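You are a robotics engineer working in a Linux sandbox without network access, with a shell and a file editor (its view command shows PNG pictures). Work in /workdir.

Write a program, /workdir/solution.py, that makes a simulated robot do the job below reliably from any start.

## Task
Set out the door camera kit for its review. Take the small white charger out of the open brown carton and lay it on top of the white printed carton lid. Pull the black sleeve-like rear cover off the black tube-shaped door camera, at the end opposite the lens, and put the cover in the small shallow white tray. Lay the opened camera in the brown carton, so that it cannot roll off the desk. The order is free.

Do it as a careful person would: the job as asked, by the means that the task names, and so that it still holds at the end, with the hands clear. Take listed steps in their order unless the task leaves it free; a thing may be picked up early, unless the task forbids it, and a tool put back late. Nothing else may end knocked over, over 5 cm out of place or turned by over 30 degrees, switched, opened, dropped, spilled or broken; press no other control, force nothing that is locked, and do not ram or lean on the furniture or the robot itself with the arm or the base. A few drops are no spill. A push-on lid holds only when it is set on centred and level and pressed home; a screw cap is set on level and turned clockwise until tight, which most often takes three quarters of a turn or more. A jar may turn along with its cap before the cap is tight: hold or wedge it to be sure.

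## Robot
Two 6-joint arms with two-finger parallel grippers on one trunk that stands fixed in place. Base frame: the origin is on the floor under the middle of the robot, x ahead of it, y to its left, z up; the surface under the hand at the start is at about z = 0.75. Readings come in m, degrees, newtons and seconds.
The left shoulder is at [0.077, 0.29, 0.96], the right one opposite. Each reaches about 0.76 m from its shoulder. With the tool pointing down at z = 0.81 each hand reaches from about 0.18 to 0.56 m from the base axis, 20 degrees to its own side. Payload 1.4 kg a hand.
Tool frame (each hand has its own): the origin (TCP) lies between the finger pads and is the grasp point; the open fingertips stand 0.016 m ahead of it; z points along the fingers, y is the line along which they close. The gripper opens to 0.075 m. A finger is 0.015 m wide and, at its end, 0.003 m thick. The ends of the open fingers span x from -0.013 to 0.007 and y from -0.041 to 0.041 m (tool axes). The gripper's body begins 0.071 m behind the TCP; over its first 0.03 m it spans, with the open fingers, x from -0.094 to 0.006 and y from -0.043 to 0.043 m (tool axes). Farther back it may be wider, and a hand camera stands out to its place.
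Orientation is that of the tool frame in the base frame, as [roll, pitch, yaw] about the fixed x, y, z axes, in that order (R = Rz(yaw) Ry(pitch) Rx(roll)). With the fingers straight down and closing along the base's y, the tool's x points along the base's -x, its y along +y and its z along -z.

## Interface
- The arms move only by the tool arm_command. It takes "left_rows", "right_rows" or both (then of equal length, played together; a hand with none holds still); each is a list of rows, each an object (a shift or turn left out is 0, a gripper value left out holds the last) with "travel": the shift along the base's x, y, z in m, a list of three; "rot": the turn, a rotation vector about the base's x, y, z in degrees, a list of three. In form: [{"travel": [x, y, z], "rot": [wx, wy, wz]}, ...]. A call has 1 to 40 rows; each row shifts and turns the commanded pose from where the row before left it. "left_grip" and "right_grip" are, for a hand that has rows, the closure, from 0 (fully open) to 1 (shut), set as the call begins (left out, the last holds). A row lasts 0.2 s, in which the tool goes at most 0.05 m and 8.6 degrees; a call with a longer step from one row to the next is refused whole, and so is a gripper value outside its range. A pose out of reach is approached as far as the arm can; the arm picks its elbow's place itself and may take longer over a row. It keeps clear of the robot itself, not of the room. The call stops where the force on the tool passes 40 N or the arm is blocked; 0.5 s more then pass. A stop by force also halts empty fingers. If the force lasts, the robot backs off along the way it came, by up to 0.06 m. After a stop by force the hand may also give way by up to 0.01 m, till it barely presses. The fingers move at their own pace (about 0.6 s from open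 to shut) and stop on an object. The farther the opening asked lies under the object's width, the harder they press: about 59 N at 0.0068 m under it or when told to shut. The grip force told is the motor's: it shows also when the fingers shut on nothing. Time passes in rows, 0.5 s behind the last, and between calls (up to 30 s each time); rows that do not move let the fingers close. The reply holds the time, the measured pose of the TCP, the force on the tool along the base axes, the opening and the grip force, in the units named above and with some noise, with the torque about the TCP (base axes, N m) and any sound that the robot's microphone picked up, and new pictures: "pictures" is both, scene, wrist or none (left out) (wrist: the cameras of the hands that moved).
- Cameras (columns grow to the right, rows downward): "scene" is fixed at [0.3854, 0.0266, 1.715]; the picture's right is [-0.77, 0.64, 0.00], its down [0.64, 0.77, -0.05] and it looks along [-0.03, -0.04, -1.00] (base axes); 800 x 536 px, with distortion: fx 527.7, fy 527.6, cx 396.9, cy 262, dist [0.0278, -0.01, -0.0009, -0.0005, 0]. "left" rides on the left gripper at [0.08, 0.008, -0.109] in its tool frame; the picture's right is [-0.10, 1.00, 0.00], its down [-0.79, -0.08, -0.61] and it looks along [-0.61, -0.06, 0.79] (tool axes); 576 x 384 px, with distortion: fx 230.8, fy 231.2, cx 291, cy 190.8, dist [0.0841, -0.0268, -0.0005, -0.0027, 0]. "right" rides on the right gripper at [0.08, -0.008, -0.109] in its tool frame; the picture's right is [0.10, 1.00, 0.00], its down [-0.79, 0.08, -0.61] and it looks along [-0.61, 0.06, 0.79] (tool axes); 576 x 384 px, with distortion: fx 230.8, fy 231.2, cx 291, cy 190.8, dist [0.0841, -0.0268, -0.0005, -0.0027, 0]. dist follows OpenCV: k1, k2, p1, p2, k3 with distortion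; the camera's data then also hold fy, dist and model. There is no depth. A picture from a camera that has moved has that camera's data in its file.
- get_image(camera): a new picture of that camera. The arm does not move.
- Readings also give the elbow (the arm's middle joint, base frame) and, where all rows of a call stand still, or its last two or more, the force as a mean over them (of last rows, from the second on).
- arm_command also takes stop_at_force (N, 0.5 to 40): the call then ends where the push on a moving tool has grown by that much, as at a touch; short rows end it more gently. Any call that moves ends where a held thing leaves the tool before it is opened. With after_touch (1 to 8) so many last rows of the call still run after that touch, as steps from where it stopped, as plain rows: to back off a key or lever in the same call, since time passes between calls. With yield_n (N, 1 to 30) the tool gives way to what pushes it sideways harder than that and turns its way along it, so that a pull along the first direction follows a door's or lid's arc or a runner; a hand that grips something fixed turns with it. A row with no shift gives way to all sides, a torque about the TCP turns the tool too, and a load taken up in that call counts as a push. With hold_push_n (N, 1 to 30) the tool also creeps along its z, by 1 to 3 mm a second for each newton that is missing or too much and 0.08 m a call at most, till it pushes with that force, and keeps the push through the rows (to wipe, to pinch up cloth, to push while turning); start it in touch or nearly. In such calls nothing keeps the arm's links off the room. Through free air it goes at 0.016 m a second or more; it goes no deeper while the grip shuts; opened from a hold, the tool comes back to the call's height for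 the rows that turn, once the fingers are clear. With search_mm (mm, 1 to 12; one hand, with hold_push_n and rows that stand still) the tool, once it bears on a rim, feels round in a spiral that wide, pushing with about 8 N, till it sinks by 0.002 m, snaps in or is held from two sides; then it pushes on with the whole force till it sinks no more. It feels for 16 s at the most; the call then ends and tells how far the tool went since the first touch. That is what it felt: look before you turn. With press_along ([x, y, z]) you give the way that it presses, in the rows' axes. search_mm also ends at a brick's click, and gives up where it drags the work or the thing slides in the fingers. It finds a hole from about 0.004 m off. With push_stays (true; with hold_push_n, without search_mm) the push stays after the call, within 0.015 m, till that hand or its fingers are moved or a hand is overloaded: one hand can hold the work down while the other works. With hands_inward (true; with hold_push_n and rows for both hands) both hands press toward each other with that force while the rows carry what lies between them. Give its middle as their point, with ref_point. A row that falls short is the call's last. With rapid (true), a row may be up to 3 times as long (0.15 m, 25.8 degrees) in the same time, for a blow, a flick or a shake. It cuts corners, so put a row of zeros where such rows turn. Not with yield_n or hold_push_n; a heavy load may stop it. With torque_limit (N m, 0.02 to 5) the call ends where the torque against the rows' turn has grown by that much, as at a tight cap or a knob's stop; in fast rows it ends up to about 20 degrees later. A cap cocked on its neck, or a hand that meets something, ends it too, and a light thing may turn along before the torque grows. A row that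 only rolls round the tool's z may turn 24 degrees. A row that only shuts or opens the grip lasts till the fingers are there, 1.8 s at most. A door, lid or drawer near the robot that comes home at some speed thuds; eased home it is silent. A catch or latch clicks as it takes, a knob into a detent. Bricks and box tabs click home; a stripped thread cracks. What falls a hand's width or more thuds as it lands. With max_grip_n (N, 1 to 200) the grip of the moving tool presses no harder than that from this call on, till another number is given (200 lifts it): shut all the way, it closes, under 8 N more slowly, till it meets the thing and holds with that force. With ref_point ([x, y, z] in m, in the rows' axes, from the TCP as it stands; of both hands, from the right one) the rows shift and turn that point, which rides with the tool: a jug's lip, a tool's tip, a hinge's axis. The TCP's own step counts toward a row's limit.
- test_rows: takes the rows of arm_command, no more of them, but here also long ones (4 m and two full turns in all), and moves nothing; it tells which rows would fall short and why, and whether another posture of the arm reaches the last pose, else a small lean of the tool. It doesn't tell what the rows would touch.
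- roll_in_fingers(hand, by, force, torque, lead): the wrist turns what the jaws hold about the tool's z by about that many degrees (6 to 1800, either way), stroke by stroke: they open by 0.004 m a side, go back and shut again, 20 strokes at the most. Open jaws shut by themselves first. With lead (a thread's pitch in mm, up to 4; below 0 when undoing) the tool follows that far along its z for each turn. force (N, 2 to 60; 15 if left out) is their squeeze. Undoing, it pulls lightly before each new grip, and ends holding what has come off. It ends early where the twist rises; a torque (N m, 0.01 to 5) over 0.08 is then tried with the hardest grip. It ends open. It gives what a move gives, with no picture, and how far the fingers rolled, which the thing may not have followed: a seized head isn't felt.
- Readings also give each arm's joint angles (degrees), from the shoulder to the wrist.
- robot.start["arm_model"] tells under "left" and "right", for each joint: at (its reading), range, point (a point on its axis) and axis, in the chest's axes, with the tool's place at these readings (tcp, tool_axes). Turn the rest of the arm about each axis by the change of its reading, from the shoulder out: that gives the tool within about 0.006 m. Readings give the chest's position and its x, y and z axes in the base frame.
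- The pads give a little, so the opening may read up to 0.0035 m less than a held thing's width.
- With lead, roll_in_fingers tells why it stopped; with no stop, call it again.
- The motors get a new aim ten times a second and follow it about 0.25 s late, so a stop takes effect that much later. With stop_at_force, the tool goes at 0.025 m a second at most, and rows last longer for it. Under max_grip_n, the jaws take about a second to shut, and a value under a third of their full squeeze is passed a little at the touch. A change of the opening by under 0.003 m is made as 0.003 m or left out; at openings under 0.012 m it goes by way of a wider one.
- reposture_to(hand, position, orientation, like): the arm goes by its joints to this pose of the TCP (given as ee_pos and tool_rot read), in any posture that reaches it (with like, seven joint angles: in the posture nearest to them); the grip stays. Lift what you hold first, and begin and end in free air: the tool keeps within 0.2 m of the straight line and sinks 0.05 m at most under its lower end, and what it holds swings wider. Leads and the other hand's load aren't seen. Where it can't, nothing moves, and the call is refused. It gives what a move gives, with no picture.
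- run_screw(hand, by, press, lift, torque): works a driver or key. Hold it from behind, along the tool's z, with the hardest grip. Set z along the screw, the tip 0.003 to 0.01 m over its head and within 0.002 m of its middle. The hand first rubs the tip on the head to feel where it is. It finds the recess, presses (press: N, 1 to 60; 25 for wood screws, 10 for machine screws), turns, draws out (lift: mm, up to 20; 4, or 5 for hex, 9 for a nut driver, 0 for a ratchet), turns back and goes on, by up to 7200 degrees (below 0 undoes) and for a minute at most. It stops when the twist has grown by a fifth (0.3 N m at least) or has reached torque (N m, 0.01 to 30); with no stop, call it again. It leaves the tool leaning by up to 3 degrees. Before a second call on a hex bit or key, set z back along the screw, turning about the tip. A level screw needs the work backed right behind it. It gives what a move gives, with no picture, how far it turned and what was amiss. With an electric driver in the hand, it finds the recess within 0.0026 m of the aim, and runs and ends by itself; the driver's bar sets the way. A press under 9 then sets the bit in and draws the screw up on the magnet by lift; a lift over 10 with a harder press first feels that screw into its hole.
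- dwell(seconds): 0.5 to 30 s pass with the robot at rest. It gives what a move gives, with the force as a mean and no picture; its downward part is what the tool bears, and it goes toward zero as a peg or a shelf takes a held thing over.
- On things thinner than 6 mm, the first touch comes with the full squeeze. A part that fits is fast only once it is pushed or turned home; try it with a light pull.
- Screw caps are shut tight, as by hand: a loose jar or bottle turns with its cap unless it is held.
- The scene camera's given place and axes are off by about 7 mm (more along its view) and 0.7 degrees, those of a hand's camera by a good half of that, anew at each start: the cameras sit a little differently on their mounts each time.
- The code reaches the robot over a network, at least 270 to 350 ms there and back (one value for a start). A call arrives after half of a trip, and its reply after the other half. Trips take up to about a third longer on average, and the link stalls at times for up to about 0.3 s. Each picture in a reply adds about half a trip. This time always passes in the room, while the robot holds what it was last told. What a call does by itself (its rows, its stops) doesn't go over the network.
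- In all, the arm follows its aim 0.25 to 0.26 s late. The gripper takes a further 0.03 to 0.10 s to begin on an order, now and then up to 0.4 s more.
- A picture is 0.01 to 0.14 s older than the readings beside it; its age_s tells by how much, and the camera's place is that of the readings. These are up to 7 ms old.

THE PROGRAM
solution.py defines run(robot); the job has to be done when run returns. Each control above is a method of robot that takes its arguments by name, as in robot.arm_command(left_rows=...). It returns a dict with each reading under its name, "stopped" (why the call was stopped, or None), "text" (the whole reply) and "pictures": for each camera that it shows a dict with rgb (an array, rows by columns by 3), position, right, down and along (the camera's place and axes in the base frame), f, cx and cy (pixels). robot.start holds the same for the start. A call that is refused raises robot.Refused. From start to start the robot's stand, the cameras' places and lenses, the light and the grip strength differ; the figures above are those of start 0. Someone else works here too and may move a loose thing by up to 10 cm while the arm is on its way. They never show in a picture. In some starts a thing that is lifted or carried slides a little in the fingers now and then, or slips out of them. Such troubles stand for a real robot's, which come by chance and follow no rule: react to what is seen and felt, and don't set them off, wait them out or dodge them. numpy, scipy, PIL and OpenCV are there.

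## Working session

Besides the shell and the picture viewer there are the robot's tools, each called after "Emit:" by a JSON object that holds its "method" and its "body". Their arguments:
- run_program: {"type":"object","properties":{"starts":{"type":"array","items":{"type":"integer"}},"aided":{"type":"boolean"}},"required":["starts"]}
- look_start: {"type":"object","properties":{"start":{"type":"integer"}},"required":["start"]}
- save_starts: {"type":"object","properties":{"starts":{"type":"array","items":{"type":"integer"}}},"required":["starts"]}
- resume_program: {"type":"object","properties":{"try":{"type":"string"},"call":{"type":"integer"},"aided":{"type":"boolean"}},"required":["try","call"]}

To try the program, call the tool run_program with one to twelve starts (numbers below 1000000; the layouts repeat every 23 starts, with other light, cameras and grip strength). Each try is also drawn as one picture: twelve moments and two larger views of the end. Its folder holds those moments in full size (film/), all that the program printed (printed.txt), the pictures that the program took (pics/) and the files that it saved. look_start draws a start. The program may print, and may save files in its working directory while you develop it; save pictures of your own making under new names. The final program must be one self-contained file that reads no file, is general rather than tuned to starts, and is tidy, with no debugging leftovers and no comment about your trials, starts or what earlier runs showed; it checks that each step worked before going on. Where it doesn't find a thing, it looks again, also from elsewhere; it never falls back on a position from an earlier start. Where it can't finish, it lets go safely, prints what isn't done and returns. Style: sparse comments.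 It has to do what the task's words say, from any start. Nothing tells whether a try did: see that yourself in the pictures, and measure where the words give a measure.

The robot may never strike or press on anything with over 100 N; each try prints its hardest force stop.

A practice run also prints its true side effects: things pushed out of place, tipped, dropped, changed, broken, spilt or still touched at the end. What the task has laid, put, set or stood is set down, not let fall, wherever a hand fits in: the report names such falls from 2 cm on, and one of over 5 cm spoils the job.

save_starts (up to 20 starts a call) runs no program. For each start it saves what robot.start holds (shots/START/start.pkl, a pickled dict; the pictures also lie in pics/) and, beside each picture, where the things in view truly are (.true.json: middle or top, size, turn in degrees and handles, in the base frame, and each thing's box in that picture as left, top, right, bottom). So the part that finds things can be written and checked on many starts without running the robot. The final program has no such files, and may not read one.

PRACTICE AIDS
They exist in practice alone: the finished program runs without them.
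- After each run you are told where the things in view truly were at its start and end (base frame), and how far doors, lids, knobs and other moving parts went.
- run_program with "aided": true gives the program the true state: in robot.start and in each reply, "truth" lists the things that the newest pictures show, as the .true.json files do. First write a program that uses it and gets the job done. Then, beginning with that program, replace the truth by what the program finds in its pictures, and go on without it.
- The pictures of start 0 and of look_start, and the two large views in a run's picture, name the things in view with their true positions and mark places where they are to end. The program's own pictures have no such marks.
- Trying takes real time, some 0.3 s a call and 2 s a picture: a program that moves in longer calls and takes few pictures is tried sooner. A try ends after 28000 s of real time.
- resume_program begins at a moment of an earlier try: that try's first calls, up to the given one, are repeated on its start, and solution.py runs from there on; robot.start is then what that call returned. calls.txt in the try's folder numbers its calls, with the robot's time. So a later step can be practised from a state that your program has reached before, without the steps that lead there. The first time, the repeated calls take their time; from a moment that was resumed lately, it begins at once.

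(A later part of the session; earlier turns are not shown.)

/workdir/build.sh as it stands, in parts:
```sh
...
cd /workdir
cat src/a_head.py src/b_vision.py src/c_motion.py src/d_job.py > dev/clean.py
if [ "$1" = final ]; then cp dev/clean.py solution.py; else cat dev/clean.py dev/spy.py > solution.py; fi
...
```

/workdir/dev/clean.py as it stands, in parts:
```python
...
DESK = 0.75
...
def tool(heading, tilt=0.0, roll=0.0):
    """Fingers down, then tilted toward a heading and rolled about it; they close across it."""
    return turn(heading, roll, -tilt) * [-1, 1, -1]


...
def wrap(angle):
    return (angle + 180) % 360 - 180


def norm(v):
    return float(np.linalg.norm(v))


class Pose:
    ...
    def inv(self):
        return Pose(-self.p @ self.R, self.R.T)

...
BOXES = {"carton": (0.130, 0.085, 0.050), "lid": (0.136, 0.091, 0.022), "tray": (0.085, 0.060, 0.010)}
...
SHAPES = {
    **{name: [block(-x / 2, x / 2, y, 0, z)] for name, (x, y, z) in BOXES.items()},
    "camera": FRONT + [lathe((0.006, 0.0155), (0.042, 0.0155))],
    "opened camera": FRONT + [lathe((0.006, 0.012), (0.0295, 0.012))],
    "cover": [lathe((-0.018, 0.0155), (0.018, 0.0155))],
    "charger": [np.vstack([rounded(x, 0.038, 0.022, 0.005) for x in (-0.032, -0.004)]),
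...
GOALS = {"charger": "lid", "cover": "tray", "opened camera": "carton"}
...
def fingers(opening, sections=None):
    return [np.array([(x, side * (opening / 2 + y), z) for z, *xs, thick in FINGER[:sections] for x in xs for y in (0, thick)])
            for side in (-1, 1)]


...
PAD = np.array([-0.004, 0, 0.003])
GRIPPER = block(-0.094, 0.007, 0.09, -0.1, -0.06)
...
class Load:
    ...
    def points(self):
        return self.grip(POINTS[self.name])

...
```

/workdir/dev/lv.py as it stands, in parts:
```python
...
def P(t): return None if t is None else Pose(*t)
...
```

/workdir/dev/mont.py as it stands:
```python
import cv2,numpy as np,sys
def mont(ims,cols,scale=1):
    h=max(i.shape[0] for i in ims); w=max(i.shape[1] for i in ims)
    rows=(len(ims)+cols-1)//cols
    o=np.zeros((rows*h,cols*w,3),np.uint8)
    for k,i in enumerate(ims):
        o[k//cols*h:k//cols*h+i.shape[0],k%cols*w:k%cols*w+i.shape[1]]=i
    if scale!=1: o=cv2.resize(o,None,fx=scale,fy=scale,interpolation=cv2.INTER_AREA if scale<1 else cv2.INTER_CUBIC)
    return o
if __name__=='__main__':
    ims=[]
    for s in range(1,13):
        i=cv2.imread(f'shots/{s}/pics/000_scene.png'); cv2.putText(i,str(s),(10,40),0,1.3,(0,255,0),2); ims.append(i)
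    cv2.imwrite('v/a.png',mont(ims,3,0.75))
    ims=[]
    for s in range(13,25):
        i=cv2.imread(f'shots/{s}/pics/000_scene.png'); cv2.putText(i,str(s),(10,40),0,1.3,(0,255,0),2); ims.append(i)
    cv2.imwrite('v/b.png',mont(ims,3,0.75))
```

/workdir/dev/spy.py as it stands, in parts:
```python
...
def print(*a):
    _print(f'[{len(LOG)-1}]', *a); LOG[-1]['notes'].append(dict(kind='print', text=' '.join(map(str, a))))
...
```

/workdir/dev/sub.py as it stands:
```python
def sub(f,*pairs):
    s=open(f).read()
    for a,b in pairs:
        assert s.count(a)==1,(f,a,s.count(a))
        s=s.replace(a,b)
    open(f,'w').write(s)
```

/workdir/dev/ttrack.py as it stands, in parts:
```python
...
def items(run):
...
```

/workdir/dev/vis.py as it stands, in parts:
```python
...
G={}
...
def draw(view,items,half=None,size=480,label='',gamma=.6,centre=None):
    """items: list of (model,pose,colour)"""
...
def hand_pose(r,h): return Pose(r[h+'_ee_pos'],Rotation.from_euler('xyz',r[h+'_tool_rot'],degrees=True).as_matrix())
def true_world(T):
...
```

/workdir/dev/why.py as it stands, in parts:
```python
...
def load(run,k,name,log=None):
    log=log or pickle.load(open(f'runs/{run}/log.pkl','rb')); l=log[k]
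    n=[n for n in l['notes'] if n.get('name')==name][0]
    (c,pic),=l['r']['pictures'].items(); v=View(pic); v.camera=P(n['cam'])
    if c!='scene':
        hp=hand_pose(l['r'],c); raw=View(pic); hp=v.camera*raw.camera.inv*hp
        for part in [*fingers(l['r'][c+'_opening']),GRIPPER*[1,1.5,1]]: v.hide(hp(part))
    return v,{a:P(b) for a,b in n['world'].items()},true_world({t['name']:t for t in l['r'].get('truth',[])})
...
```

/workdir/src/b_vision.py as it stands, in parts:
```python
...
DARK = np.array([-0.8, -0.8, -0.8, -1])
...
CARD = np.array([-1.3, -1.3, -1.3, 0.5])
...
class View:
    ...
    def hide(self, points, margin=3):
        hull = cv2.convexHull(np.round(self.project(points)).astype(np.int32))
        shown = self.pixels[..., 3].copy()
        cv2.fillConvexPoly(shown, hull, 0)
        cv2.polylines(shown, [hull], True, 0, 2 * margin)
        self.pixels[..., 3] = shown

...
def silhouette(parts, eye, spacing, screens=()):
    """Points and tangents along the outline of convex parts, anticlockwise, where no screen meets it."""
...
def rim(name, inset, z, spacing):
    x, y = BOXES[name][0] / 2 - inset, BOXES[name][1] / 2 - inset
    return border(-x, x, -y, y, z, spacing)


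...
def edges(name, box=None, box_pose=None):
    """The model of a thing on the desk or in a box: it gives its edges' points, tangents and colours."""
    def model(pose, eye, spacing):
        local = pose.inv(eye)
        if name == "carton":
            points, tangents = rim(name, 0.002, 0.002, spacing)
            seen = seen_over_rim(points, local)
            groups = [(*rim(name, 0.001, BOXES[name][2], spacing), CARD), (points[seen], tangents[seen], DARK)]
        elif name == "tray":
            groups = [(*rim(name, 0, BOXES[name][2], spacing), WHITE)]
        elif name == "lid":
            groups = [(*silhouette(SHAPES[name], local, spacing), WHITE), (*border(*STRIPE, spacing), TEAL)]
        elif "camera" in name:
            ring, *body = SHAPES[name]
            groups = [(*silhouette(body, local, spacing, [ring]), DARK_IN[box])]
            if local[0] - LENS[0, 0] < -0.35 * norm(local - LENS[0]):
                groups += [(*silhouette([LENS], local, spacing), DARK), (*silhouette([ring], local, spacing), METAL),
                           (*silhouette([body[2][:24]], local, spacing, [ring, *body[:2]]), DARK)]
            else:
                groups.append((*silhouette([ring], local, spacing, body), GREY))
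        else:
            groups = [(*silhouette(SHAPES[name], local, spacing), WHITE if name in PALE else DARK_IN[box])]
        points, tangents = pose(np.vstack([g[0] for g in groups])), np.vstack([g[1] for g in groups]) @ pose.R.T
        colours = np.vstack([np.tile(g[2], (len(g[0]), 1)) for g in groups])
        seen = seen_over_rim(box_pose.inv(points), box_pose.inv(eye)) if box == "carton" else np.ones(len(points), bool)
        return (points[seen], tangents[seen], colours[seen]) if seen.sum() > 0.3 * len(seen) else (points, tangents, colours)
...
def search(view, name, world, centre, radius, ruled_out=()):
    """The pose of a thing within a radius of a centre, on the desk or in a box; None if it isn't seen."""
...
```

Emit:
{"method": "run_program", "body": {"starts": [32,33,34,35], "aided": true}}

```text
start 32: the program ran to its end; ended at 215 s after 88 calls; force stops 0; side effects: none; picture: runs/019_start32/film.png
truly, at the start (base frame, m): usb charger middle [0.575, 0.217, 0.779], turned -135.0 degrees; carton lid middle [0.325, 0.0, 0.761], turned -135.0 degrees; door camera middle [0.503, 0.088, 0.767], turned 131.0 degrees; camera carton middle [0.586, 0.206, 0.775], turned -135.0 degrees; fisheye lens middle [0.472, 0.059, 0.765], turned -19.0 degrees; focus ring middle [0.479, 0.066, 0.765], turned to 60.0 degrees (shut 0.0, open 120.0); camera antenna middle [0.477, 0.08, 0.757], turned to 0.9 degrees (shut 0.0, open 90.0); rear cover middle [0.52, 0.105, 0.769], turned 131.0 degrees; parts tray middle [0.622, -0.028, 0.755], turned -135.0 degrees
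truly, at the end (base frame, m): usb charger middle [0.319, -0.014, 0.783], turned 153.0 degrees; carton lid middle [0.326, -0.002, 0.761], turned -135.0 degrees; door camera middle [0.594, 0.21, 0.769], turned 130.0 degrees; camera carton middle [0.586, 0.204, 0.775], turned -135.0 degrees; mains switch middle [0.337, -0.625, 0.795], turned to -11.0 degrees (shut -11.0, open 11.0); power bank button middle [0.312, -0.431, 0.773], slid to -0.0 (shut 0.0, open 0.002); pen middle [0.177, -0.658, 0.755], turned -115.0 degrees; power bank middle [0.329, -0.408, 0.761], turned -65.0 degrees; stubby screwdriver middle [0.226, -0.749, 0.766], turned -25.0 degrees; usb stick middle [0.318, -0.813, 0.754], turned -105.0 degrees; back leaf middle [0.604, -0.484, 0.81], turned to 28.0 degrees (shut 0.0, open 28.0); caution sign middle [0.604, -0.454, 0.81], turned 179.0 degrees
truly, parts that move: focus ring turns from 0 (shut) to 120 (open) degrees: 60 at the start, 59.2 to 60 on the way, 59.2 at the end; camera antenna turns from 0 (shut) to 90 (open) degrees: 0.9 at the start, 0.2 to 0.9 on the way, 0.9 at the end; power bank button slides from 0 (shut) to 2 (open) mm: -0 at the start, -0 to -0 on the way, -0 at the end; back leaf turns from 0 (shut) to 28 (open) degrees: 28 at the start, 28 to 28 on the way, 28 at the end; left mouse button turns from 0 (shut) to 2 (open) degrees: -0 at the start, -0 to -0 on the way, -0 at the end; scroll wheel turns from 0 (shut) to 360 (open) degrees: -0 at the start, -0 to -0 on the way, -0 at the end; right mouse button turns from 0 (shut) to 2 (open) degrees: -0 at the start, -0 to -0 on the way, -0 at the end; down arrow key slides from 0 (shut) to 2 (open) mm: -0 at the start, -0 to -0 on the way, -0 at the end
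[12] moved lid before look [ 0.014 -0.098  0.   ]
[29] moved camera before look [-0.033 -0.079  0.   ]
[52] moved carton before look [-0.019 -0.097  0.   ]
[69] moved tray before look [0.039 0.02  0.   ]
calls 89 cpu 27

start 33: the program ran to its end; ended at 233 s after 99 calls; force stops 0; side effects: none; picture: runs/019_start33/film.png
truly, at the start (base frame, m): usb charger middle [0.539, 0.182, 0.779], turned -135.0 degrees; carton lid middle [0.29, -0.035, 0.761], turned -135.0 degrees; door camera middle [0.467, 0.052, 0.767], turned 131.0 degrees; camera carton middle [0.551, 0.171, 0.775], turned -135.0 degrees; fisheye lens middle [0.437, 0.023, 0.765], turned -19.0 degrees; focus ring middle [0.444, 0.03, 0.765], turned to 60.0 degrees (shut 0.0, open 120.0); camera antenna middle [0.441, 0.045, 0.757], turned to 0.9 degrees (shut 0.0, open 90.0); rear cover middle [0.485, 0.069, 0.769], turned 131.0 degrees; parts tray middle [0.587, -0.064, 0.755], turned -135.0 degrees; power bank middle [0.294, -0.443, 0.761], turned -65.0 degrees
truly, at the end (base frame, m): usb charger middle [0.292, -0.041, 0.783], turned 149.0 degrees; carton lid middle [0.293, -0.041, 0.761], turned -135.0 degrees; door camera middle [0.555, 0.183, 0.769], turned 141.0 degrees; camera carton middle [0.55, 0.171, 0.775], turned -135.0 degrees; power bank button middle [0.277, -0.467, 0.773], slid to -0.0 (shut 0.0, open 0.002); power bank middle [0.294, -0.443, 0.761], turned -65.0 degrees; mains switch middle [0.301, -0.66, 0.795], turned to -11.0 degrees (shut -11.0, open 11.0); pen middle [0.141, -0.693, 0.755], turned -115.0 degrees; stubby screwdriver middle [0.191, -0.785, 0.766], turned -25.0 degrees; back leaf middle [0.568, -0.519, 0.81], turned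 to 28.0 degrees (shut 0.0, open 28.0); caution sign middle [0.569, -0.489, 0.81], turned 179.0 degrees; usb stick middle [0.283, -0.849, 0.754], turned -105.0 degrees
truly, parts that move: focus ring turns from 0 (shut) to 120 (open) degrees: 60 at the start, 59.3 to 60 on the way, 59.3 at the end; camera antenna turns from 0 (shut) to 90 (open) degrees: 0.9 at the start, 0.2 to 0.9 on the way, 0.9 at the end; power bank button slides from 0 (shut) to 2 (open) mm: -0 at the start, -0 to -0 on the way, -0 at the end; back leaf turns from 0 (shut) to 28 (open) degrees: 28 at the start, 28 to 28 on the way, 28 at the end; left mouse button turns from 0 (shut) to 2 (open) degrees: -0 at the start, -0 to -0 on the way, -0 at the end; right mouse button turns from 0 (shut) to 2 (open) degrees: -0 at the start, -0 to -0 on the way, -0 at the end; right alt key slides from 0 (shut) to 2 (open) mm: -0 at the start, -0 to -0 on the way, -0 at the end; space key slides from 0 (shut) to 2 (open) mm: -0 at the start, -0 to -0 on the way, -0 at the end
[2] moved carton before look [0.055 0.047 0.   ]
[16] moved lid after look [ 0.058 -0.015  0.   ]
[36] moved camera before look [0.024 0.061 0.   ]
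[63] moved carton after look [ 0.035 -0.068  0.   ]
[81] moved tray before look [ 0.049 -0.01   0.   ]
calls 100 cpu 27

start 34: the program ran to its end; ended at 235 s after 99 calls; force stops 0; side effects: none; picture: runs/019_start34/film.png
truly, at the start (base frame, m): usb charger middle [0.575, 0.217, 0.779], turned -135.0 degrees; carton lid middle [0.325, 0.0, 0.761], turned -135.0 degrees; door camera middle [0.503, 0.088, 0.767], turned 131.0 degrees; camera carton middle [0.586, 0.206, 0.775], turned -135.0 degrees; camera antenna middle [0.477, 0.08, 0.757], turned to 0.9 degrees (shut 0.0, open 90.0); focus ring middle [0.479, 0.066, 0.765], turned to 60.0 degrees (shut 0.0, open 120.0); fisheye lens middle [0.472, 0.059, 0.765], turned -19.0 degrees; rear cover middle [0.52, 0.105, 0.769], turned 131.0 degrees; power bank middle [0.329, -0.408, 0.761], turned -65.0 degrees; parts tray middle [0.622, -0.028, 0.755], turned -135.0 degrees; power bank button middle [0.312, -0.431, 0.773], slid to -0.0 (shut 0.0, open 0.002)
truly, at the end (base frame, m): usb charger middle [0.326, -0.007, 0.783], turned 148.0 degrees; carton lid middle [0.326, -0.003, 0.761], turned -135.0 degrees; door camera middle [0.569, 0.187, 0.769], turned 129.0 degrees; camera carton middle [0.565, 0.198, 0.775], turned -136.0 degrees; power bank button middle [0.312, -0.431, 0.773], slid to -0.0 (shut 0.0, open 0.002); mains switch middle [0.337, -0.625, 0.795], turned to -11.0 degrees (shut -11.0, open 11.0); power bank middle [0.329, -0.408, 0.761], turned -65.0 degrees; pen middle [0.177, -0.658, 0.755], turned -115.0 degrees; stubby screwdriver middle [0.226, -0.749, 0.766], turned -25.0 degrees; usb stick middle [0.318, -0.813, 0.754], turned -105.0 degrees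; back leaf middle [0.604, -0.484, 0.81], turned to 28.0 degrees (shut 0.0, open 28.0); caution sign middle [0.604, -0.454, 0.81], turned 179.0 degrees
truly, parts that move: camera antenna turns from 0 (shut) to 90 (open) degrees: 0.9 at the start, 0.6 to 0.9 on the way, 0.9 at the end; focus ring turns from 0 (shut) to 120 (open) degrees: 60 at the start, 59.6 to 60.1 on the way, 59.6 at the end; power bank button slides from 0 (shut) to 2 (open) mm: -0 at the start, -0 to -0 on the way, -0 at the end; mains switch turns from -11 (shut) to 11 (open) degrees: -11 at the start, -11 to -11 on the way, -11 at the end; back leaf turns from 0 (shut) to 28 (open) degrees: 28 at the start, 28 to 28 on the way, 28 at the end; left mouse button turns from 0 (shut) to 2 (open) degrees: -0 at the start, -0 to -0 on the way, -0 at the end; scroll wheel turns from 0 (shut) to 360 (open) degrees: -0 at the start, -0 to -0 on the way, -0 at the end; right mouse button turns from 0 (shut) to 2 (open) degrees: -0 at the start, -0 to -0 on the way, -0 at the end
[4] moved carton after look [0.    0.072 0.   ]
[13] Looking again: the fingers shut to 0 mm, which is not the charger.
[26] moved lid before look [-0.022  0.077  0.   ]
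[43] moved camera before look [ 0.058 -0.006  0.   ]
[68] moved carton before look [-0.047 -0.068  0.   ]
[87] moved tray after look [0.031 0.051 0.   ]
calls 100 cpu 33

start 35: the program ran to its end; ended at 235 s after 96 calls; force stops 0; side effects: none; picture: runs/019_start35/film.png
truly, at the start (base frame, m): usb charger middle [0.539, 0.182, 0.779], turned -135.0 degrees; carton lid middle [0.29, -0.035, 0.761], turned -135.0 degrees; door camera middle [0.467, 0.052, 0.767], turned 131.0 degrees; camera carton middle [0.551, 0.171, 0.775], turned -135.0 degrees; fisheye lens middle [0.437, 0.023, 0.765], turned -19.0 degrees; focus ring middle [0.444, 0.03, 0.765], turned to 60.0 degrees (shut 0.0, open 120.0); rear cover middle [0.485, 0.069, 0.769], turned 131.0 degrees; camera antenna middle [0.441, 0.045, 0.757], turned to 0.9 degrees (shut 0.0, open 90.0); parts tray middle [0.587, -0.064, 0.755], turned -135.0 degrees; power bank middle [0.294, -0.443, 0.761], turned -65.0 degrees
truly, at the end (base frame, m): usb charger middle [0.285, -0.038, 0.783], turned 134.0 degrees; carton lid middle [0.291, -0.038, 0.761], turned -135.0 degrees; door camera middle [0.576, 0.161, 0.769], turned 139.0 degrees; camera carton middle [0.55, 0.169, 0.775], turned -133.0 degrees; power bank button middle [0.277, -0.467, 0.773], slid to -0.0 (shut 0.0, open 0.002); power bank middle [0.294, -0.443, 0.761], turned -65.0 degrees; mains switch middle [0.301, -0.66, 0.795], turned to -11.0 degrees (shut -11.0, open 11.0); pen middle [0.141, -0.693, 0.755], turned -115.0 degrees; stubby screwdriver middle [0.191, -0.785, 0.766], turned -25.0 degrees; back leaf middle [0.568, -0.519, 0.81], turned to 28.0 degrees (shut 0.0, open 28.0); caution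 sign middle [0.569, -0.489, 0.81], turned 179.0 degrees; usb stick middle [0.283, -0.849, 0.754], turned -105.0 degrees
truly, parts that move: focus ring turns from 0 (shut) to 120 (open) degrees: 60 at the start, 59.7 to 60 on the way, 59.7 at the end; camera antenna turns from 0 (shut) to 90 (open) degrees: 0.9 at the start, 0.7 to 0.9 on the way, 0.9 at the end; power bank button slides from 0 (shut) to 2 (open) mm: -0 at the start, -0 to -0 on the way, -0 at the end; mains switch turns from -11 (shut) to 11 (open) degrees: -11 at the start, -11 to -11 on the way, -11 at the end; back leaf turns from 0 (shut) to 28 (open) degrees: 28 at the start, 28 to 28 on the way, 28 at the end; left mouse button turns from 0 (shut) to 2 (open) degrees: -0 at the start, -0 to -0 on the way, -0 at the end; scroll wheel turns from 0 (shut) to 360 (open) degrees: -0 at the start, -0 to -0 on the way, -0 at the end; right mouse button turns from 0 (shut) to 2 (open) degrees: -0 at the start, -0 to -0 on the way, -0 at the end
[2] moved carton before look [-0.082 -0.027  0.   ]
[6] Looking again: the charger is not where it was thought to be.
[21] moved lid after look [-0.056  0.049  0.   ]
[41] moved camera before look [-0.055 -0.077  0.   ]
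[67] moved carton before look [-0.016 -0.044  0.   ]
[83] moved tray after look [-0.068 -0.039  0.   ]
calls 97 cpu 34
```

```bash
cd /workdir; python3 dev/pl.py '019*' 2>&1 | tail -5; python3 dev/lv.py 019_start35 1 10 | cut -c1-220; cp v/a.png v/b.png; python3 dev/lv.py 019_start34 1 20 -v | cut -c1-220; python3 - <<'EOF'
import cv2,numpy as np
a,b=cv2.imread('/workdir/v/a.png'),cv2.imread('/workdir/v/b.png')
w=max(a.shape[1],b.shape[1]); P=lambda i: np.pad(i,((0,0),(0,w-i.shape[1]),(0,0)))
o=np.vstack([P(a),P(b)]); cv2.imwrite('/workdir/v/a.png',cv2.resize(o,None,fx=.8,fy=.8,interpolation=cv2.INTER_AREA))
EOF
```

```text
start32 |char tcp[-3 -3 49] lag16/5 end[-13 -4 33] |open tcp[-4 -8 20] lag16/6 end[10 -1 19] |cove tcp[1 -14 2] lag13/6 end[-11 3 17]
start33 |char tcp[16 -3 35] lag9/5 end[-1 1 33] |open tcp[0 -3 24] lag8/5 end[12 5 19] |cove tcp[0 0 15] lag8/5 end[-3 8 17]
start34 |char tcp[7 -6 43] lag15/5 end[-3 -3 33] |open tcp[-16 -17 19] lag23/5 end[-5 -11 19] |cove tcp[21 3 20] lag17/4 end[18 5 17]
start35 |char tcp[1 -1 44] lag12/5 end[-4 4 33] |open tcp[-3 -9 27] lag6/5 end[13 -24 19] |cove tcp[3 -1 23] lag11/5 end[4 11 17]
2 survey/view  |carton 0.81 d[ 4 13 0] h0 |lid 0.96 d[ 5 12 0] h0 |tray 0.92 [ 0.591 -0.049  0.75 ] |onlid 0.00 |charge 0.94 d[ 3 13 1] h1 |camera 0.84 [0.471 0.066 0.767] !!moved carton before look [-0.082 -0.027  0.   
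4 pick:charger/plan_grasp/plan_grasp/confirm/confirm/inspect:charger/view  |carton 0.40 d[-33 -41 13] h-7 |carton 0.51 d[ 6 -39 10] h-39 |charge 0.72 d[30 -1 -4] h106 |onlid 1.00 d[-225 -203  4] h90  
6 pick:charger/plan_grasp/plan_grasp/confirm/confirm/inspect:charger/view  |lid 0.95 d[ -5 -26  6] h2 |charge 0.26 d[-207 -251 -22] h44 |onlid 0.00 |charge 0.47 d[-260 -300 -32] h-65 !!Looking again: the charger is not w
8 survey/view  |carton 0.62 d[-10 -1  0] h0 |lid 1.02 d[ 5 12 0] h0 |tray 0.98 [ 0.591 -0.049  0.75 ] |onlid 0.00 |charge 0.94 d[ 3 13 1] h1 |camera 0.90 [0.471 0.066 0.767]  
2 survey/view  |carton 0.79 d[-5 -2 0] h-1 |lid 0.95 d[-6 1 0] h-1 |tray 0.94 [ 0.613 -0.029  0.75 ] |onlid 0.00 |charge 0.95 d[-7 -3 1] h-0 |camera 0.80 [0.496 0.088 0.767]  
3 pick:charger/plan_grasp/plan_grasp/confirm/confirm/inspect:charger/travel  l[0.554 0.231 0.909] lag[0 2 5] o75.1 F[-8  2 -2]  
4 pick:charger/plan_grasp/plan_grasp/confirm/confirm/inspect:charger/view  |carton 0.74 d[ 5 -6 3] h-2 |charge 1.05 d[-1 -2 1] h-2 !!moved carton after look [0.    0.072 0.   ]  
5 pick:charger/travel  l[0.564 0.293 0.86 ] lag[2 0 9] o68.0 F[3 0 2]  
6 pick:charger/settle  l[0.561 0.293 0.848] lag[1 1 6] o68.0 F[-8 -1  0]  
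7 pick:charger/follow/view  |track 0.52 d[ 1 58 10] h-0  
8 pick:charger/settle  l[0.568 0.286 0.828] lag[2 3 8] o68.0 F[-7  0  1]  
9 pick:charger/follow/view  |track 0.57 d[ 4 59 7] h1  
10 pick:charger/sink/settle  l[0.571 0.284 0.812] lag[3 2 9] o68.0 F[ 0 -1  2]  
11 pick:charger/sink/settle  l[0.571 0.284 0.801] lag[4 1 8] o68.0 F[0 1 2]  
12 pick:charger/grip  l[0.57  0.284 0.797] lag[3 0 5] o0.0 F[1 0 1]  
13 pick:charger/grip  l[0.569 0.284 0.797] lag[3 0 5] o68.3 F[ 1 -1  1] !!Looking again: the fingers shut to 0 mm, which is not the charger.  
14 survey/stand_by  l[0.24  0.498 0.975] lag[ 0 -2 -5] o68.3 F[ 0  0 -3]  
15 survey/view  |carton 0.45 d[21 23 0] h-0 |carton 0.79 d[-5 -2 0] h-0 |lid 1.01 d[-6 1 0] h-1 |tray 1.00 [ 0.613 -0.029  0.75 ] |charge 1.00 d[-7 -3 1] h-0 |camera 0.87 [0.496 0.088 0.767]  
16 pick:charger/plan_grasp/plan_grasp/confirm/confirm/inspect:charger/travel  l[0.552 0.23  0.909] lag[-2  1  5] o68.3 F[-8  2 -2]  
17 pick:charger/plan_grasp/plan_grasp/confirm/confirm/inspect:charger/view  |carton 0.74 d[ 5 -6 3] h-2 |charge 1.04 d[-1 -2 1] h-2  
18 pick:charger/travel  l[0.567 0.226 0.855] lag[1 2 4] o68.3 F[2 1 1]  
19 pick:charger/settle  l[0.566 0.223 0.854] lag[1 0 7] o68.3 F[0 0 2]  
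```

View /workdir/v/a.png

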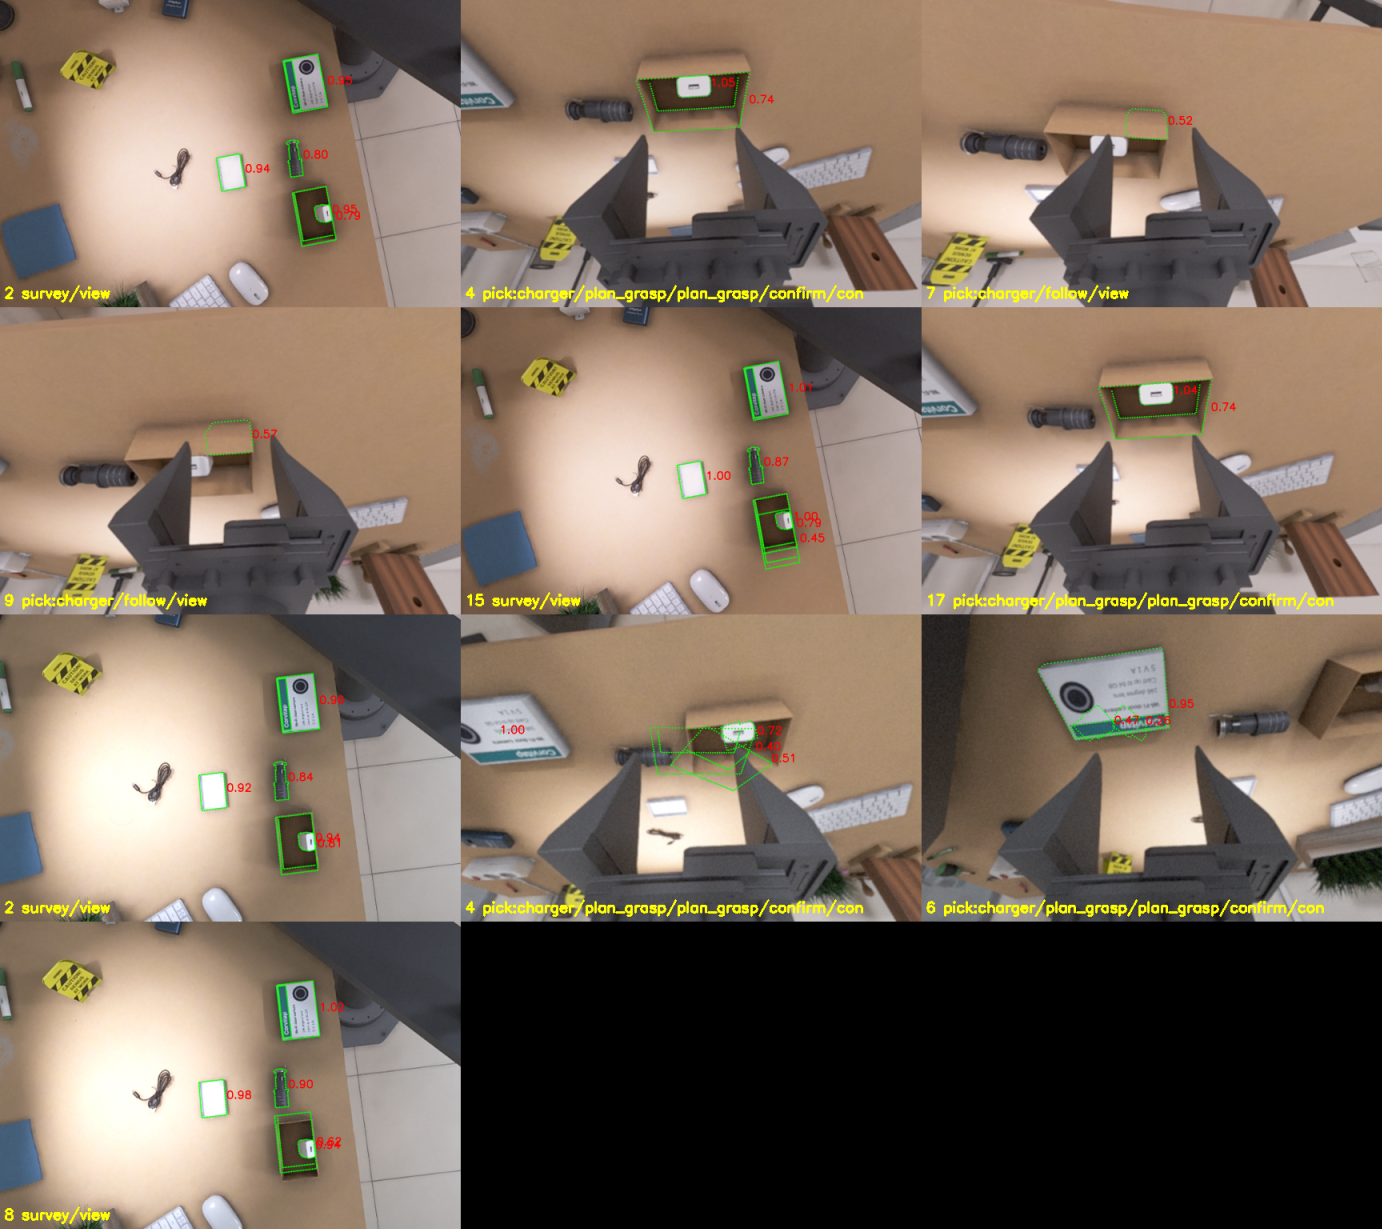

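```bash
cd /workdir && cat > dev/scores.py <<'EOF'
from vis import *
import sys,glob,pickle
res={}
for run in sorted(sum([glob.glob('runs/'+g) for g in sys.argv[1:]],[])):
    try: log=pickle.load(open(run+'/log.pkl','rb'))
    except Exception: continue
    TT={}
    for k,l in enumerate(log):
        r=l['r']; T={t['name']:t for t in r.get('truth',[])}; 
        if 'parts tray' in T: TT={'parts tray':T['parts tray']}
        T={**TT,**T}; w=true_world(T)
        if 'door camera' in T and 'camera' not in w: w['camera']=w['opened camera']=Pose(T['door camera']['centre'])
        for n in l['notes']:
            if n['kind'] not in('fit','track') or n['pose'] is None: continue
            nm=n.get('name') or ('cover' if 'pull' in l['tag'] else GOALS[l['tag'].split('/')[0][9:]] if 'line_up' in l['tag'] else l['tag'].split('/')[0].split(':')[-1])
            if nm not in w: continue
            e=norm((n['pose'][0]-w[nm].p)[:2]); sc='scene' in r['pictures']
            ok=e<0.027 and (nm not in BOXES or abs(wrap(2*(Pose(*n['pose']).heading-w[nm].heading)))<16)
            res.setdefault((n['kind'],nm+('*' if 'pull' in l['tag'] else ''),'S' if sc else 'H'),[[],[]])[ok].append((round(n['score'],2),run[5:8]+'_'+run.split('start')[1]+':'+str(k)))
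for k,(f,t) in sorted(res.items()):
    t=sorted(t); f=sorted(f)[::-1]
    print(k,len(t),'true low',' '.join(f'{a}({b})' for a,b in t[:4]),'med',t[len(t)//2][0] if t else '','|| false',' '.join(f'{a}({b})' for a,b in f[:3]))
EOF
python3 dev/scores.py '012*' '013*' '015*' '016*' '017*' '018*' '019*' 2>&1 | sed 's/np.float64//g'
```

```text
('fit', 'camera', 'H') 44 true low 0.56(013_15:82) 0.59(013_15:78) 0.6(013_15:78) 0.63(013_15:74) med 0.81 || false 0.66(019_35:43) 0.65(013_15:76) 0.64(019_32:31)
('fit', 'camera', 'S') 60 true low 0.41(013_15:72) 0.69(015_15:40) 0.71(015_15:27) 0.74(015_15:64) med 0.82 || false 0.84(018_29:2) 0.59(013_15:68) 0.5(018_29:27)
('fit', 'carton', 'H') 85 true low 0.53(019_33:4) 0.58(019_33:68) 0.59(019_32:55) 0.61(012_15:19) med 0.76 || false 0.75(018_30:4) 0.59(019_34:71) 0.57(015_15:277)
('fit', 'carton', 'S') 104 true low 0.62(019_35:8) 0.7(013_21:2) 0.71(017_25:2) 0.72(013_17:2) med 0.88 || false 0.45(019_34:15)
('fit', 'charger', 'H') 26 true low 0.81(012_15:4) 0.96(018_31:18) 0.97(012_15:19) 0.98(012_14:4) med 1.05 || false 0.79(015_15:195) 0.79(015_15:195) 0.79(015_15:193)
('fit', 'charger', 'S') 26 true low 0.77(018_31:16) 0.9(012_15:17) 0.94(017_25:2) 0.94(019_35:2) med 0.96 || false 0.8(015_15:184) 0.8(015_15:184) 0.8(015_15:175)
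('fit', 'cover', 'H') 32 true low 0.75(015_15:156) 0.81(015_15:250) 0.82(012_16:76) 0.82(015_15:273) med 0.89 || false 
('fit', 'cover', 'S') 5 true low 0.75(018_30:58) 0.88(018_31:70) 0.91(018_28:54) 0.97(018_28:60) med 0.91 || false 
('fit', 'lid', 'H') 70 true low 0.35(013_15:74) 0.43(015_15:235) 0.45(015_15:205) 0.45(015_15:258) med 0.99 || false 1.0(017_26:27) 1.0(012_3:24) 0.96(017_26:16)
('fit', 'lid', 'S') 104 true low 0.88(019_33:2) 0.91(018_30:2) 0.92(012_14:2) 0.92(013_22:2) med 1.01 || false 
('fit', 'opened camera', 'H') 24 true low 0.72(015_15:250) 0.73(013_17:63) 0.73(015_15:273) 0.74(013_15:122) med 0.77 || false 0.68(015_15:177) 0.66(015_15:277) 0.66(015_15:222)
('fit', 'opened camera', 'S') 29 true low 0.65(018_30:58) 0.67(018_28:66) 0.69(018_30:89) 0.71(015_15:252) med 0.78 || false 0.81(018_28:60) 0.75(018_28:54) 0.68(015_15:171)
('fit', 'tray', 'H') 47 true low 0.57(019_32:72) 0.78(019_32:86) 0.79(015_15:227) 0.79(019_33:84) med 0.92 || false 0.85(017_26:77) 0.84(017_26:66) 0.79(012_3:67)
('fit', 'tray', 'S') 102 true low 0.82(019_32:88) 0.84(017_23:78) 0.84(017_25:79) 0.85(018_31:96) med 0.95 || false 
('track', 'camera', 'H') 68 true low 0.65(013_15:32) 0.66(013_15:34) 0.66(019_35:48) 0.67(012_14:33) med 0.73 || false 0.55(013_15:85) 0.47(013_15:87)
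('track', 'carton', 'H') 20 true low 0.65(017_25:55) 0.7(015_15:117) 0.71(013_20:56) 0.71(016_15:30) med 0.77 || false 0.59(019_34:76) 0.37(019_33:66)
('track', 'charger', 'H') 48 true low 0.64(012_15:9) 0.67(012_15:7) 0.88(012_15:22) 0.89(012_15:24) med 0.98 || false 0.65(015_15:163) 0.57(019_34:9) 0.57(015_15:165)
('track', 'cover', 'H') 8 true low 0.84(018_30:63) 0.87(018_30:65) 0.92(018_28:71) 0.95(018_28:73) med 0.96 || false 
('track', 'cover*', 'H') 48 true low 0.77(019_33:56) 0.78(017_23:43) 0.78(018_31:56) 0.79(017_23:41) med 0.85 || false 
('track', 'lid', 'H') 22 true low 0.83(012_16:18) 0.85(013_17:18) 0.85(013_18:17) 0.85(017_27:19) med 0.88 || false 0.3(019_35:24) 0.27(019_33:19)
('track', 'opened camera', 'H') 0 true low  med  || false 0.55(018_28:58) 0.44(015_15:189)
('track', 'tray', 'H') 23 true low 0.87(012_14:69) 0.87(019_32:77) 0.89(012_3:70) 0.89(013_22:71) med 0.93 || false 
```

```bash
cd /workdir && python3 dev/lv.py 019_start35 66 80 | cut -c1-220; cp v/a.png v/b.png; python3 dev/lv.py 019_start34 66 86 | cut -c1-220; cat > dev/stack.py <<'EOF'
import cv2,numpy as np,sys
a,b=cv2.imread('/workdir/v/b.png'),cv2.imread('/workdir/v/a.png')
w=max(a.shape[1],b.shape[1]); P=lambda i: np.pad(i,((0,0),(0,w-i.shape[1]),(0,0)))
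o=np.vstack([P(a),P(b)]); s=float(sys.argv[1]) if len(sys.argv)>1 else .8; cv2.imwrite('/workdir/v/a.png',cv2.resize(o,None,fx=s,fy=s,interpolation=cv2.INTER_AREA))
EOF
python3 dev/stack.py
```

```text
67 pull_cover/shift  !!moved carton before look [-0.016 -0.044  0.   ]  pop
70 pd:opened camera/line_up/confirm/confirm/inspect:carton/view  |carton 0.89 d[12 -7 6] h2  
72 pd:opened camera/line_up/view  |track 0.74 d[ 9 -9 3] h1  
68 pull_cover/shift  !!moved carton before look [-0.047 -0.068  0.   ]  pop
71 pd:opened camera/line_up/confirm/confirm/inspect:carton/view  |carton 0.51 d[-15 -53 -18] h90 |carton 0.59 d[-21 -32 11] h-1  
73 pd:opened camera/line_up/confirm/confirm/inspect:carton/view  |carton 0.76 d[-15 -22  3] h-2  
76 pd:opened camera/line_up/view  |track 0.59 d[-22 -27  0] h-2  
84 pd:opened camera/confirm/confirm/inspect:opened camera/view  |carton 0.78 d[ 2 -3 1] h-2 |opened 0.79 d[ 2 -1 -3] h-8  
```

View /workdir/v/a.png

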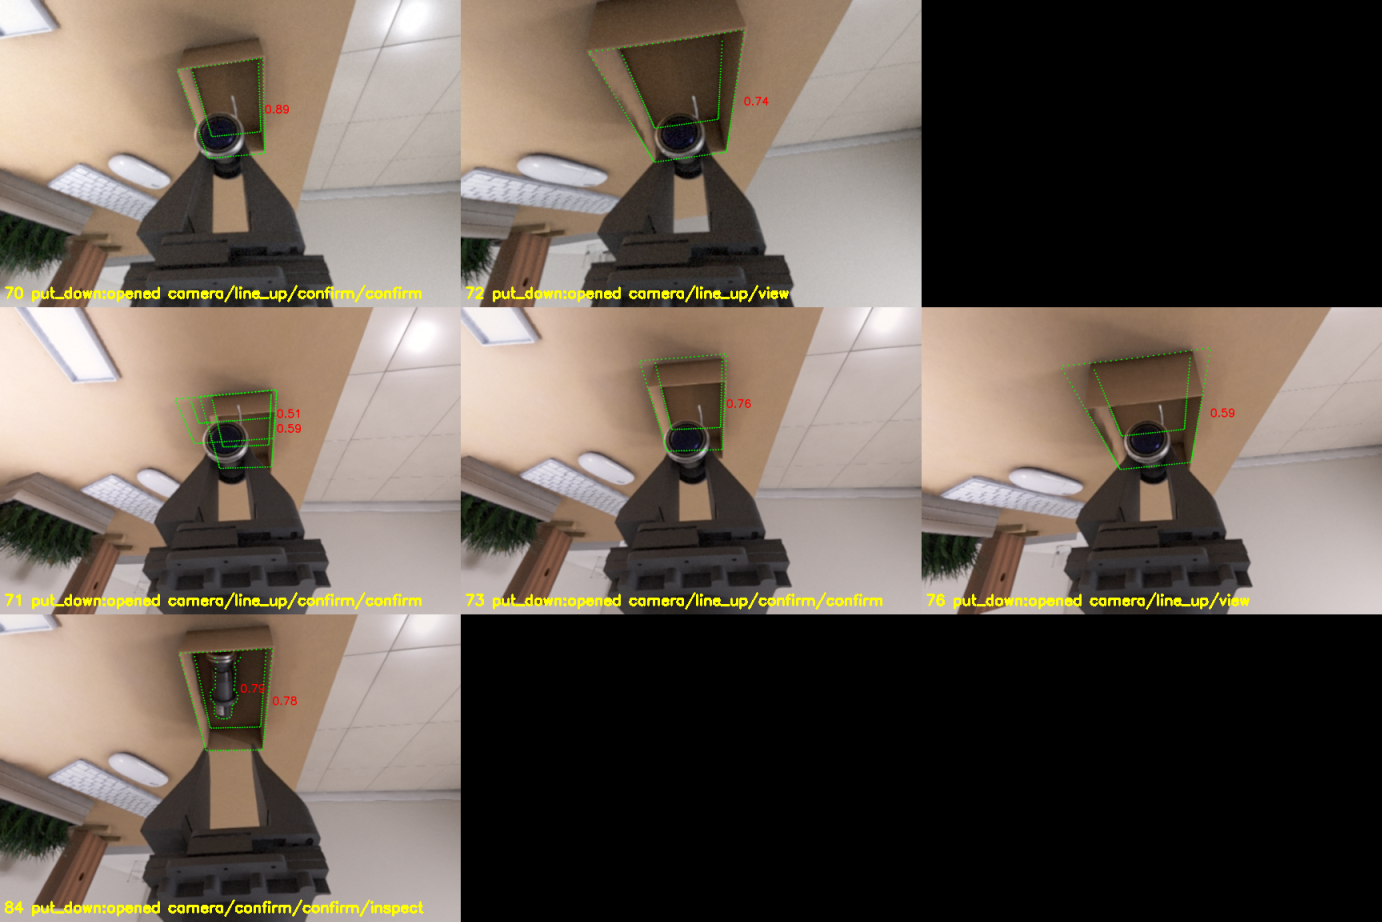

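```bash
cd /workdir && cat > dev/tcarton.py <<'EOF'
"""carton search in logged hand views from wrong beliefs"""
from vis import *
import sys,glob,pickle,os
from multiprocessing import Pool
bf=G['best_fit']; last=[0]
def b2(*a):
    r=bf(*a); last[0]=r[0]; return r
G['best_fit']=b2
def cases():
    if os.path.exists('/tmp/cart.pkl'): return pickle.load(open('/tmp/cart.pkl','rb'))
    out=[]
    for run in sorted(sum([glob.glob('runs/'+g) for g in ('012*','013*','017*','018*','019*')],[])):
        log=pickle.load(open(run+'/log.pkl','rb'))
        for k,l in enumerate(log):
            r=l['r']; ns=[n for n in l['notes'] if n.get('name')=='carton' and n['pose'] is not None]
            if not ns or 'scene' in r['pictures'] or 'inspect:camera' in l['tag']: continue
            w=true_world({t['name']:t for t in r['truth']})
            if 'carton' not in w: continue
            h=list(r['pictures'])[0]; n=ns[-1]; bad=(run[5:],k) in (('019_start34',71),('019_start34',73),('019_start35',4))
            out.append(dict(id=f'{run[5:8]}_{run.split("start")[1]}:{k}',pic=r['pictures'][h],cam=n['cam'],hand=(lambda p:(p.p,p.R))(hand_pose(r,h)),o=r[h+'_opening'],held=r[h+'_gripper_force']>20 and r[h+'_opening']>.01,true=(w['carton'].p+[3e-3,0,0],w['carton'].R) if bad else n['pose']))
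    pickle.dump(out,open('/tmp/cart.pkl','wb')); return out
def view_of(c):
    v=View(c['pic']); v.camera=Pose(*c['cam']); hp=Pose(*c['hand'])
    for part in [*fingers(c['o']),GRIPPER*[1,1.5,1]]: v.hide(hp(part))
    if c['held']:
        R=tool(0,30); g=Pose(np.array([-.018,0,0])-R@PAD,R).inv; v.hide(hp(g(np.vstack(SHAPES['opened camera']))),5)
    return v
def one(c):
    v=view_of(c); t=Pose(*c['true']); res=[]
    for d,r in (((0,0),.04),((-.05,0),.04),((.05,0),.04),((0,.045),.04),((-.06,.05),.15)):
        old=t*Pose([*d,0]); old.p[2]=DESK
        G['LEAST_SCORE']['carton']=0
        p=search(v,'carton',{'carton':old},old.p,r)
        ok=p is not None and norm((p.p-t.p)[:2])<0.014 and abs(wrap(2*(p.heading-t.heading)))<16
        res.append((ok,last[0]))
    return c['id'],c['held'],res
if __name__=='__main__':
    with Pool(2) as P: R=P.map(one,cases())
    for j in range(5):
        T=sorted((round(float(r[2][j][1]),2),r[0]) for r in R if r[2][j][0]); F=sorted(((round(float(r[2][j][1]),2),r[0]) for r in R if not r[2][j][0]),reverse=True)
        print(j,len(T),'true',T[:3],'med',T[len(T)//2][0] if T else '','false',len(F),F[:4])
EOF
export OMP_NUM_THREADS=1; time python3 dev/tcarton.py
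python3 - <<'EOF'
import sys; sys.path.insert(0,'dev')
from sub import sub
sub('src/b_vision.py',
('''            groups = [(*rim(name, 0.001, BOXES[name][2], spacing), CARD), (points[seen], tangents[seen], DARK)]
''','''            outline, along = silhouette(SHAPES[name], local, spacing)
            walls = outline[:, 2] < BOXES[name][2] - 0.001
            groups = [(*rim(name, 0.001, BOXES[name][2], spacing), CARD), (points[seen], tangents[seen], DARK),
                      (outline[walls], along[walls], CARD)]
'''))
EOF
time python3 dev/tcarton.py
```

```text
0 61 true [(0.59, '019_35:80'), (0.62, '012_15:19'), (0.64, '019_33:68')] med 0.75 false 9 [(0.91, '017_25:52'), (0.83, '013_17:63'), (0.81, '013_15:122'), (0.78, '019_33:81')]
1 61 true [(0.42, '012_15:19'), (0.49, '019_33:68'), (0.56, '019_35:10')] med 0.72 false 9 [(0.78, '019_34:73'), (0.77, '013_17:63'), (0.73, '012_14:63'), (0.72, '013_15:122')]
2 58 true [(0.48, '012_3:4'), (0.5, '012_15:19'), (0.52, '017_26:4')] med 0.67 false 12 [(0.9, '017_25:52'), (0.74, '017_23:51'), (0.73, '013_21:48'), (0.72, '017_27:53')]
3 59 true [(0.5, '012_16:62'), (0.53, '017_27:64'), (0.55, '017_26:63')] med 0.67 false 11 [(0.73, '013_17:63'), (0.73, '013_15:122'), (0.69, '013_22:65'), (0.68, '017_25:52')]
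4 57 true [(0.42, '012_15:19'), (0.51, '019_35:10'), (0.52, '012_3:4')] med 0.7 false 13 [(0.85, '017_25:52'), (0.73, '013_15:122'), (0.71, '019_34:73'), (0.69, '013_18:63')]
0 62 true [(0.61, '017_26:4'), (0.61, '019_32:4'), (0.62, '012_15:19')] med 0.75 false 8 [(0.93, '017_25:52'), (0.82, '013_15:122'), (0.8, '013_17:63'), (0.77, '019_33:81')]
1 57 true [(0.41, '012_15:19'), (0.59, '012_15:70'), (0.6, '013_20:4')] med 0.74 false 13 [(0.73, '012_14:63'), (0.7, '019_34:73'), (0.7, '019_33:81'), (0.7, '019_32:55')]
2 44 true [(0.5, '012_15:19'), (0.5, '019_35:4'), (0.52, '019_32:4')] med 0.65 false 26 [(0.92, '017_25:52'), (0.75, '017_23:51'), (0.73, '013_21:48'), (0.72, '013_15:122')]
3 63 true [(0.5, '012_16:62'), (0.54, '017_27:64'), (0.55, '017_26:63')] med 0.66 false 7 [(0.85, '017_25:52'), (0.73, '013_15:122'), (0.58, '019_33:81'), (0.54, '019_33:68')]
4 54 true [(0.43, '012_15:19'), (0.5, '013_21:4'), (0.5, '018_30:4')] med 0.69 false 16 [(0.87, '017_25:52'), (0.78, '013_17:63'), (0.74, '013_15:122'), (0.71, '012_15:80')]
real	1m7.496s
user	2m9.029s
sys	0m0.572s

real	1m20.507s
user	2m31.641s
sys	0m0.232s
```

```bash
cd /workdir && cat > dev/tcarton2.py <<'EOF'
from tcarton import *
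from mont import mont
C={c['id']:c for c in cases()}; ims=[]
for a in sys.argv[1:]:
    i,j=a.split('/'); c=C[i]; v=view_of(c); t=Pose(*c['true']); d,r=(((0,0),.04),((-.05,0),.04),((.05,0),.04),((0,.045),.04),((-.06,.05),.15))[int(j)]
    old=t*Pose([*d,0]); old.p[2]=DESK; G['LEAST_SCORE']['carton']=0
    p=search(v,'carton',{'carton':old},old.p,r)
    ims.append(draw(v,[(edges('carton'),t,(0,0,255)),(edges('carton'),p,(0,255,0))],size=400,label=f'{a} {last[0]:.2f} {np.round(t.inv(p.p)*1000)} z{t.p[2]:.3f}'))
cv2.imwrite('v/a.png',mont(ims,4))
EOF
python3 dev/tcarton2.py 017_25:52/0 013_15:122/0 013_17:63/0 019_33:81/0 017_23:51/2 013_21:48/2 012_14:63/1 019_34:73/1 019_32:55/1 012_15:80/4 012_15:19/1 017_26:4/2
```

```text
(no output)
```

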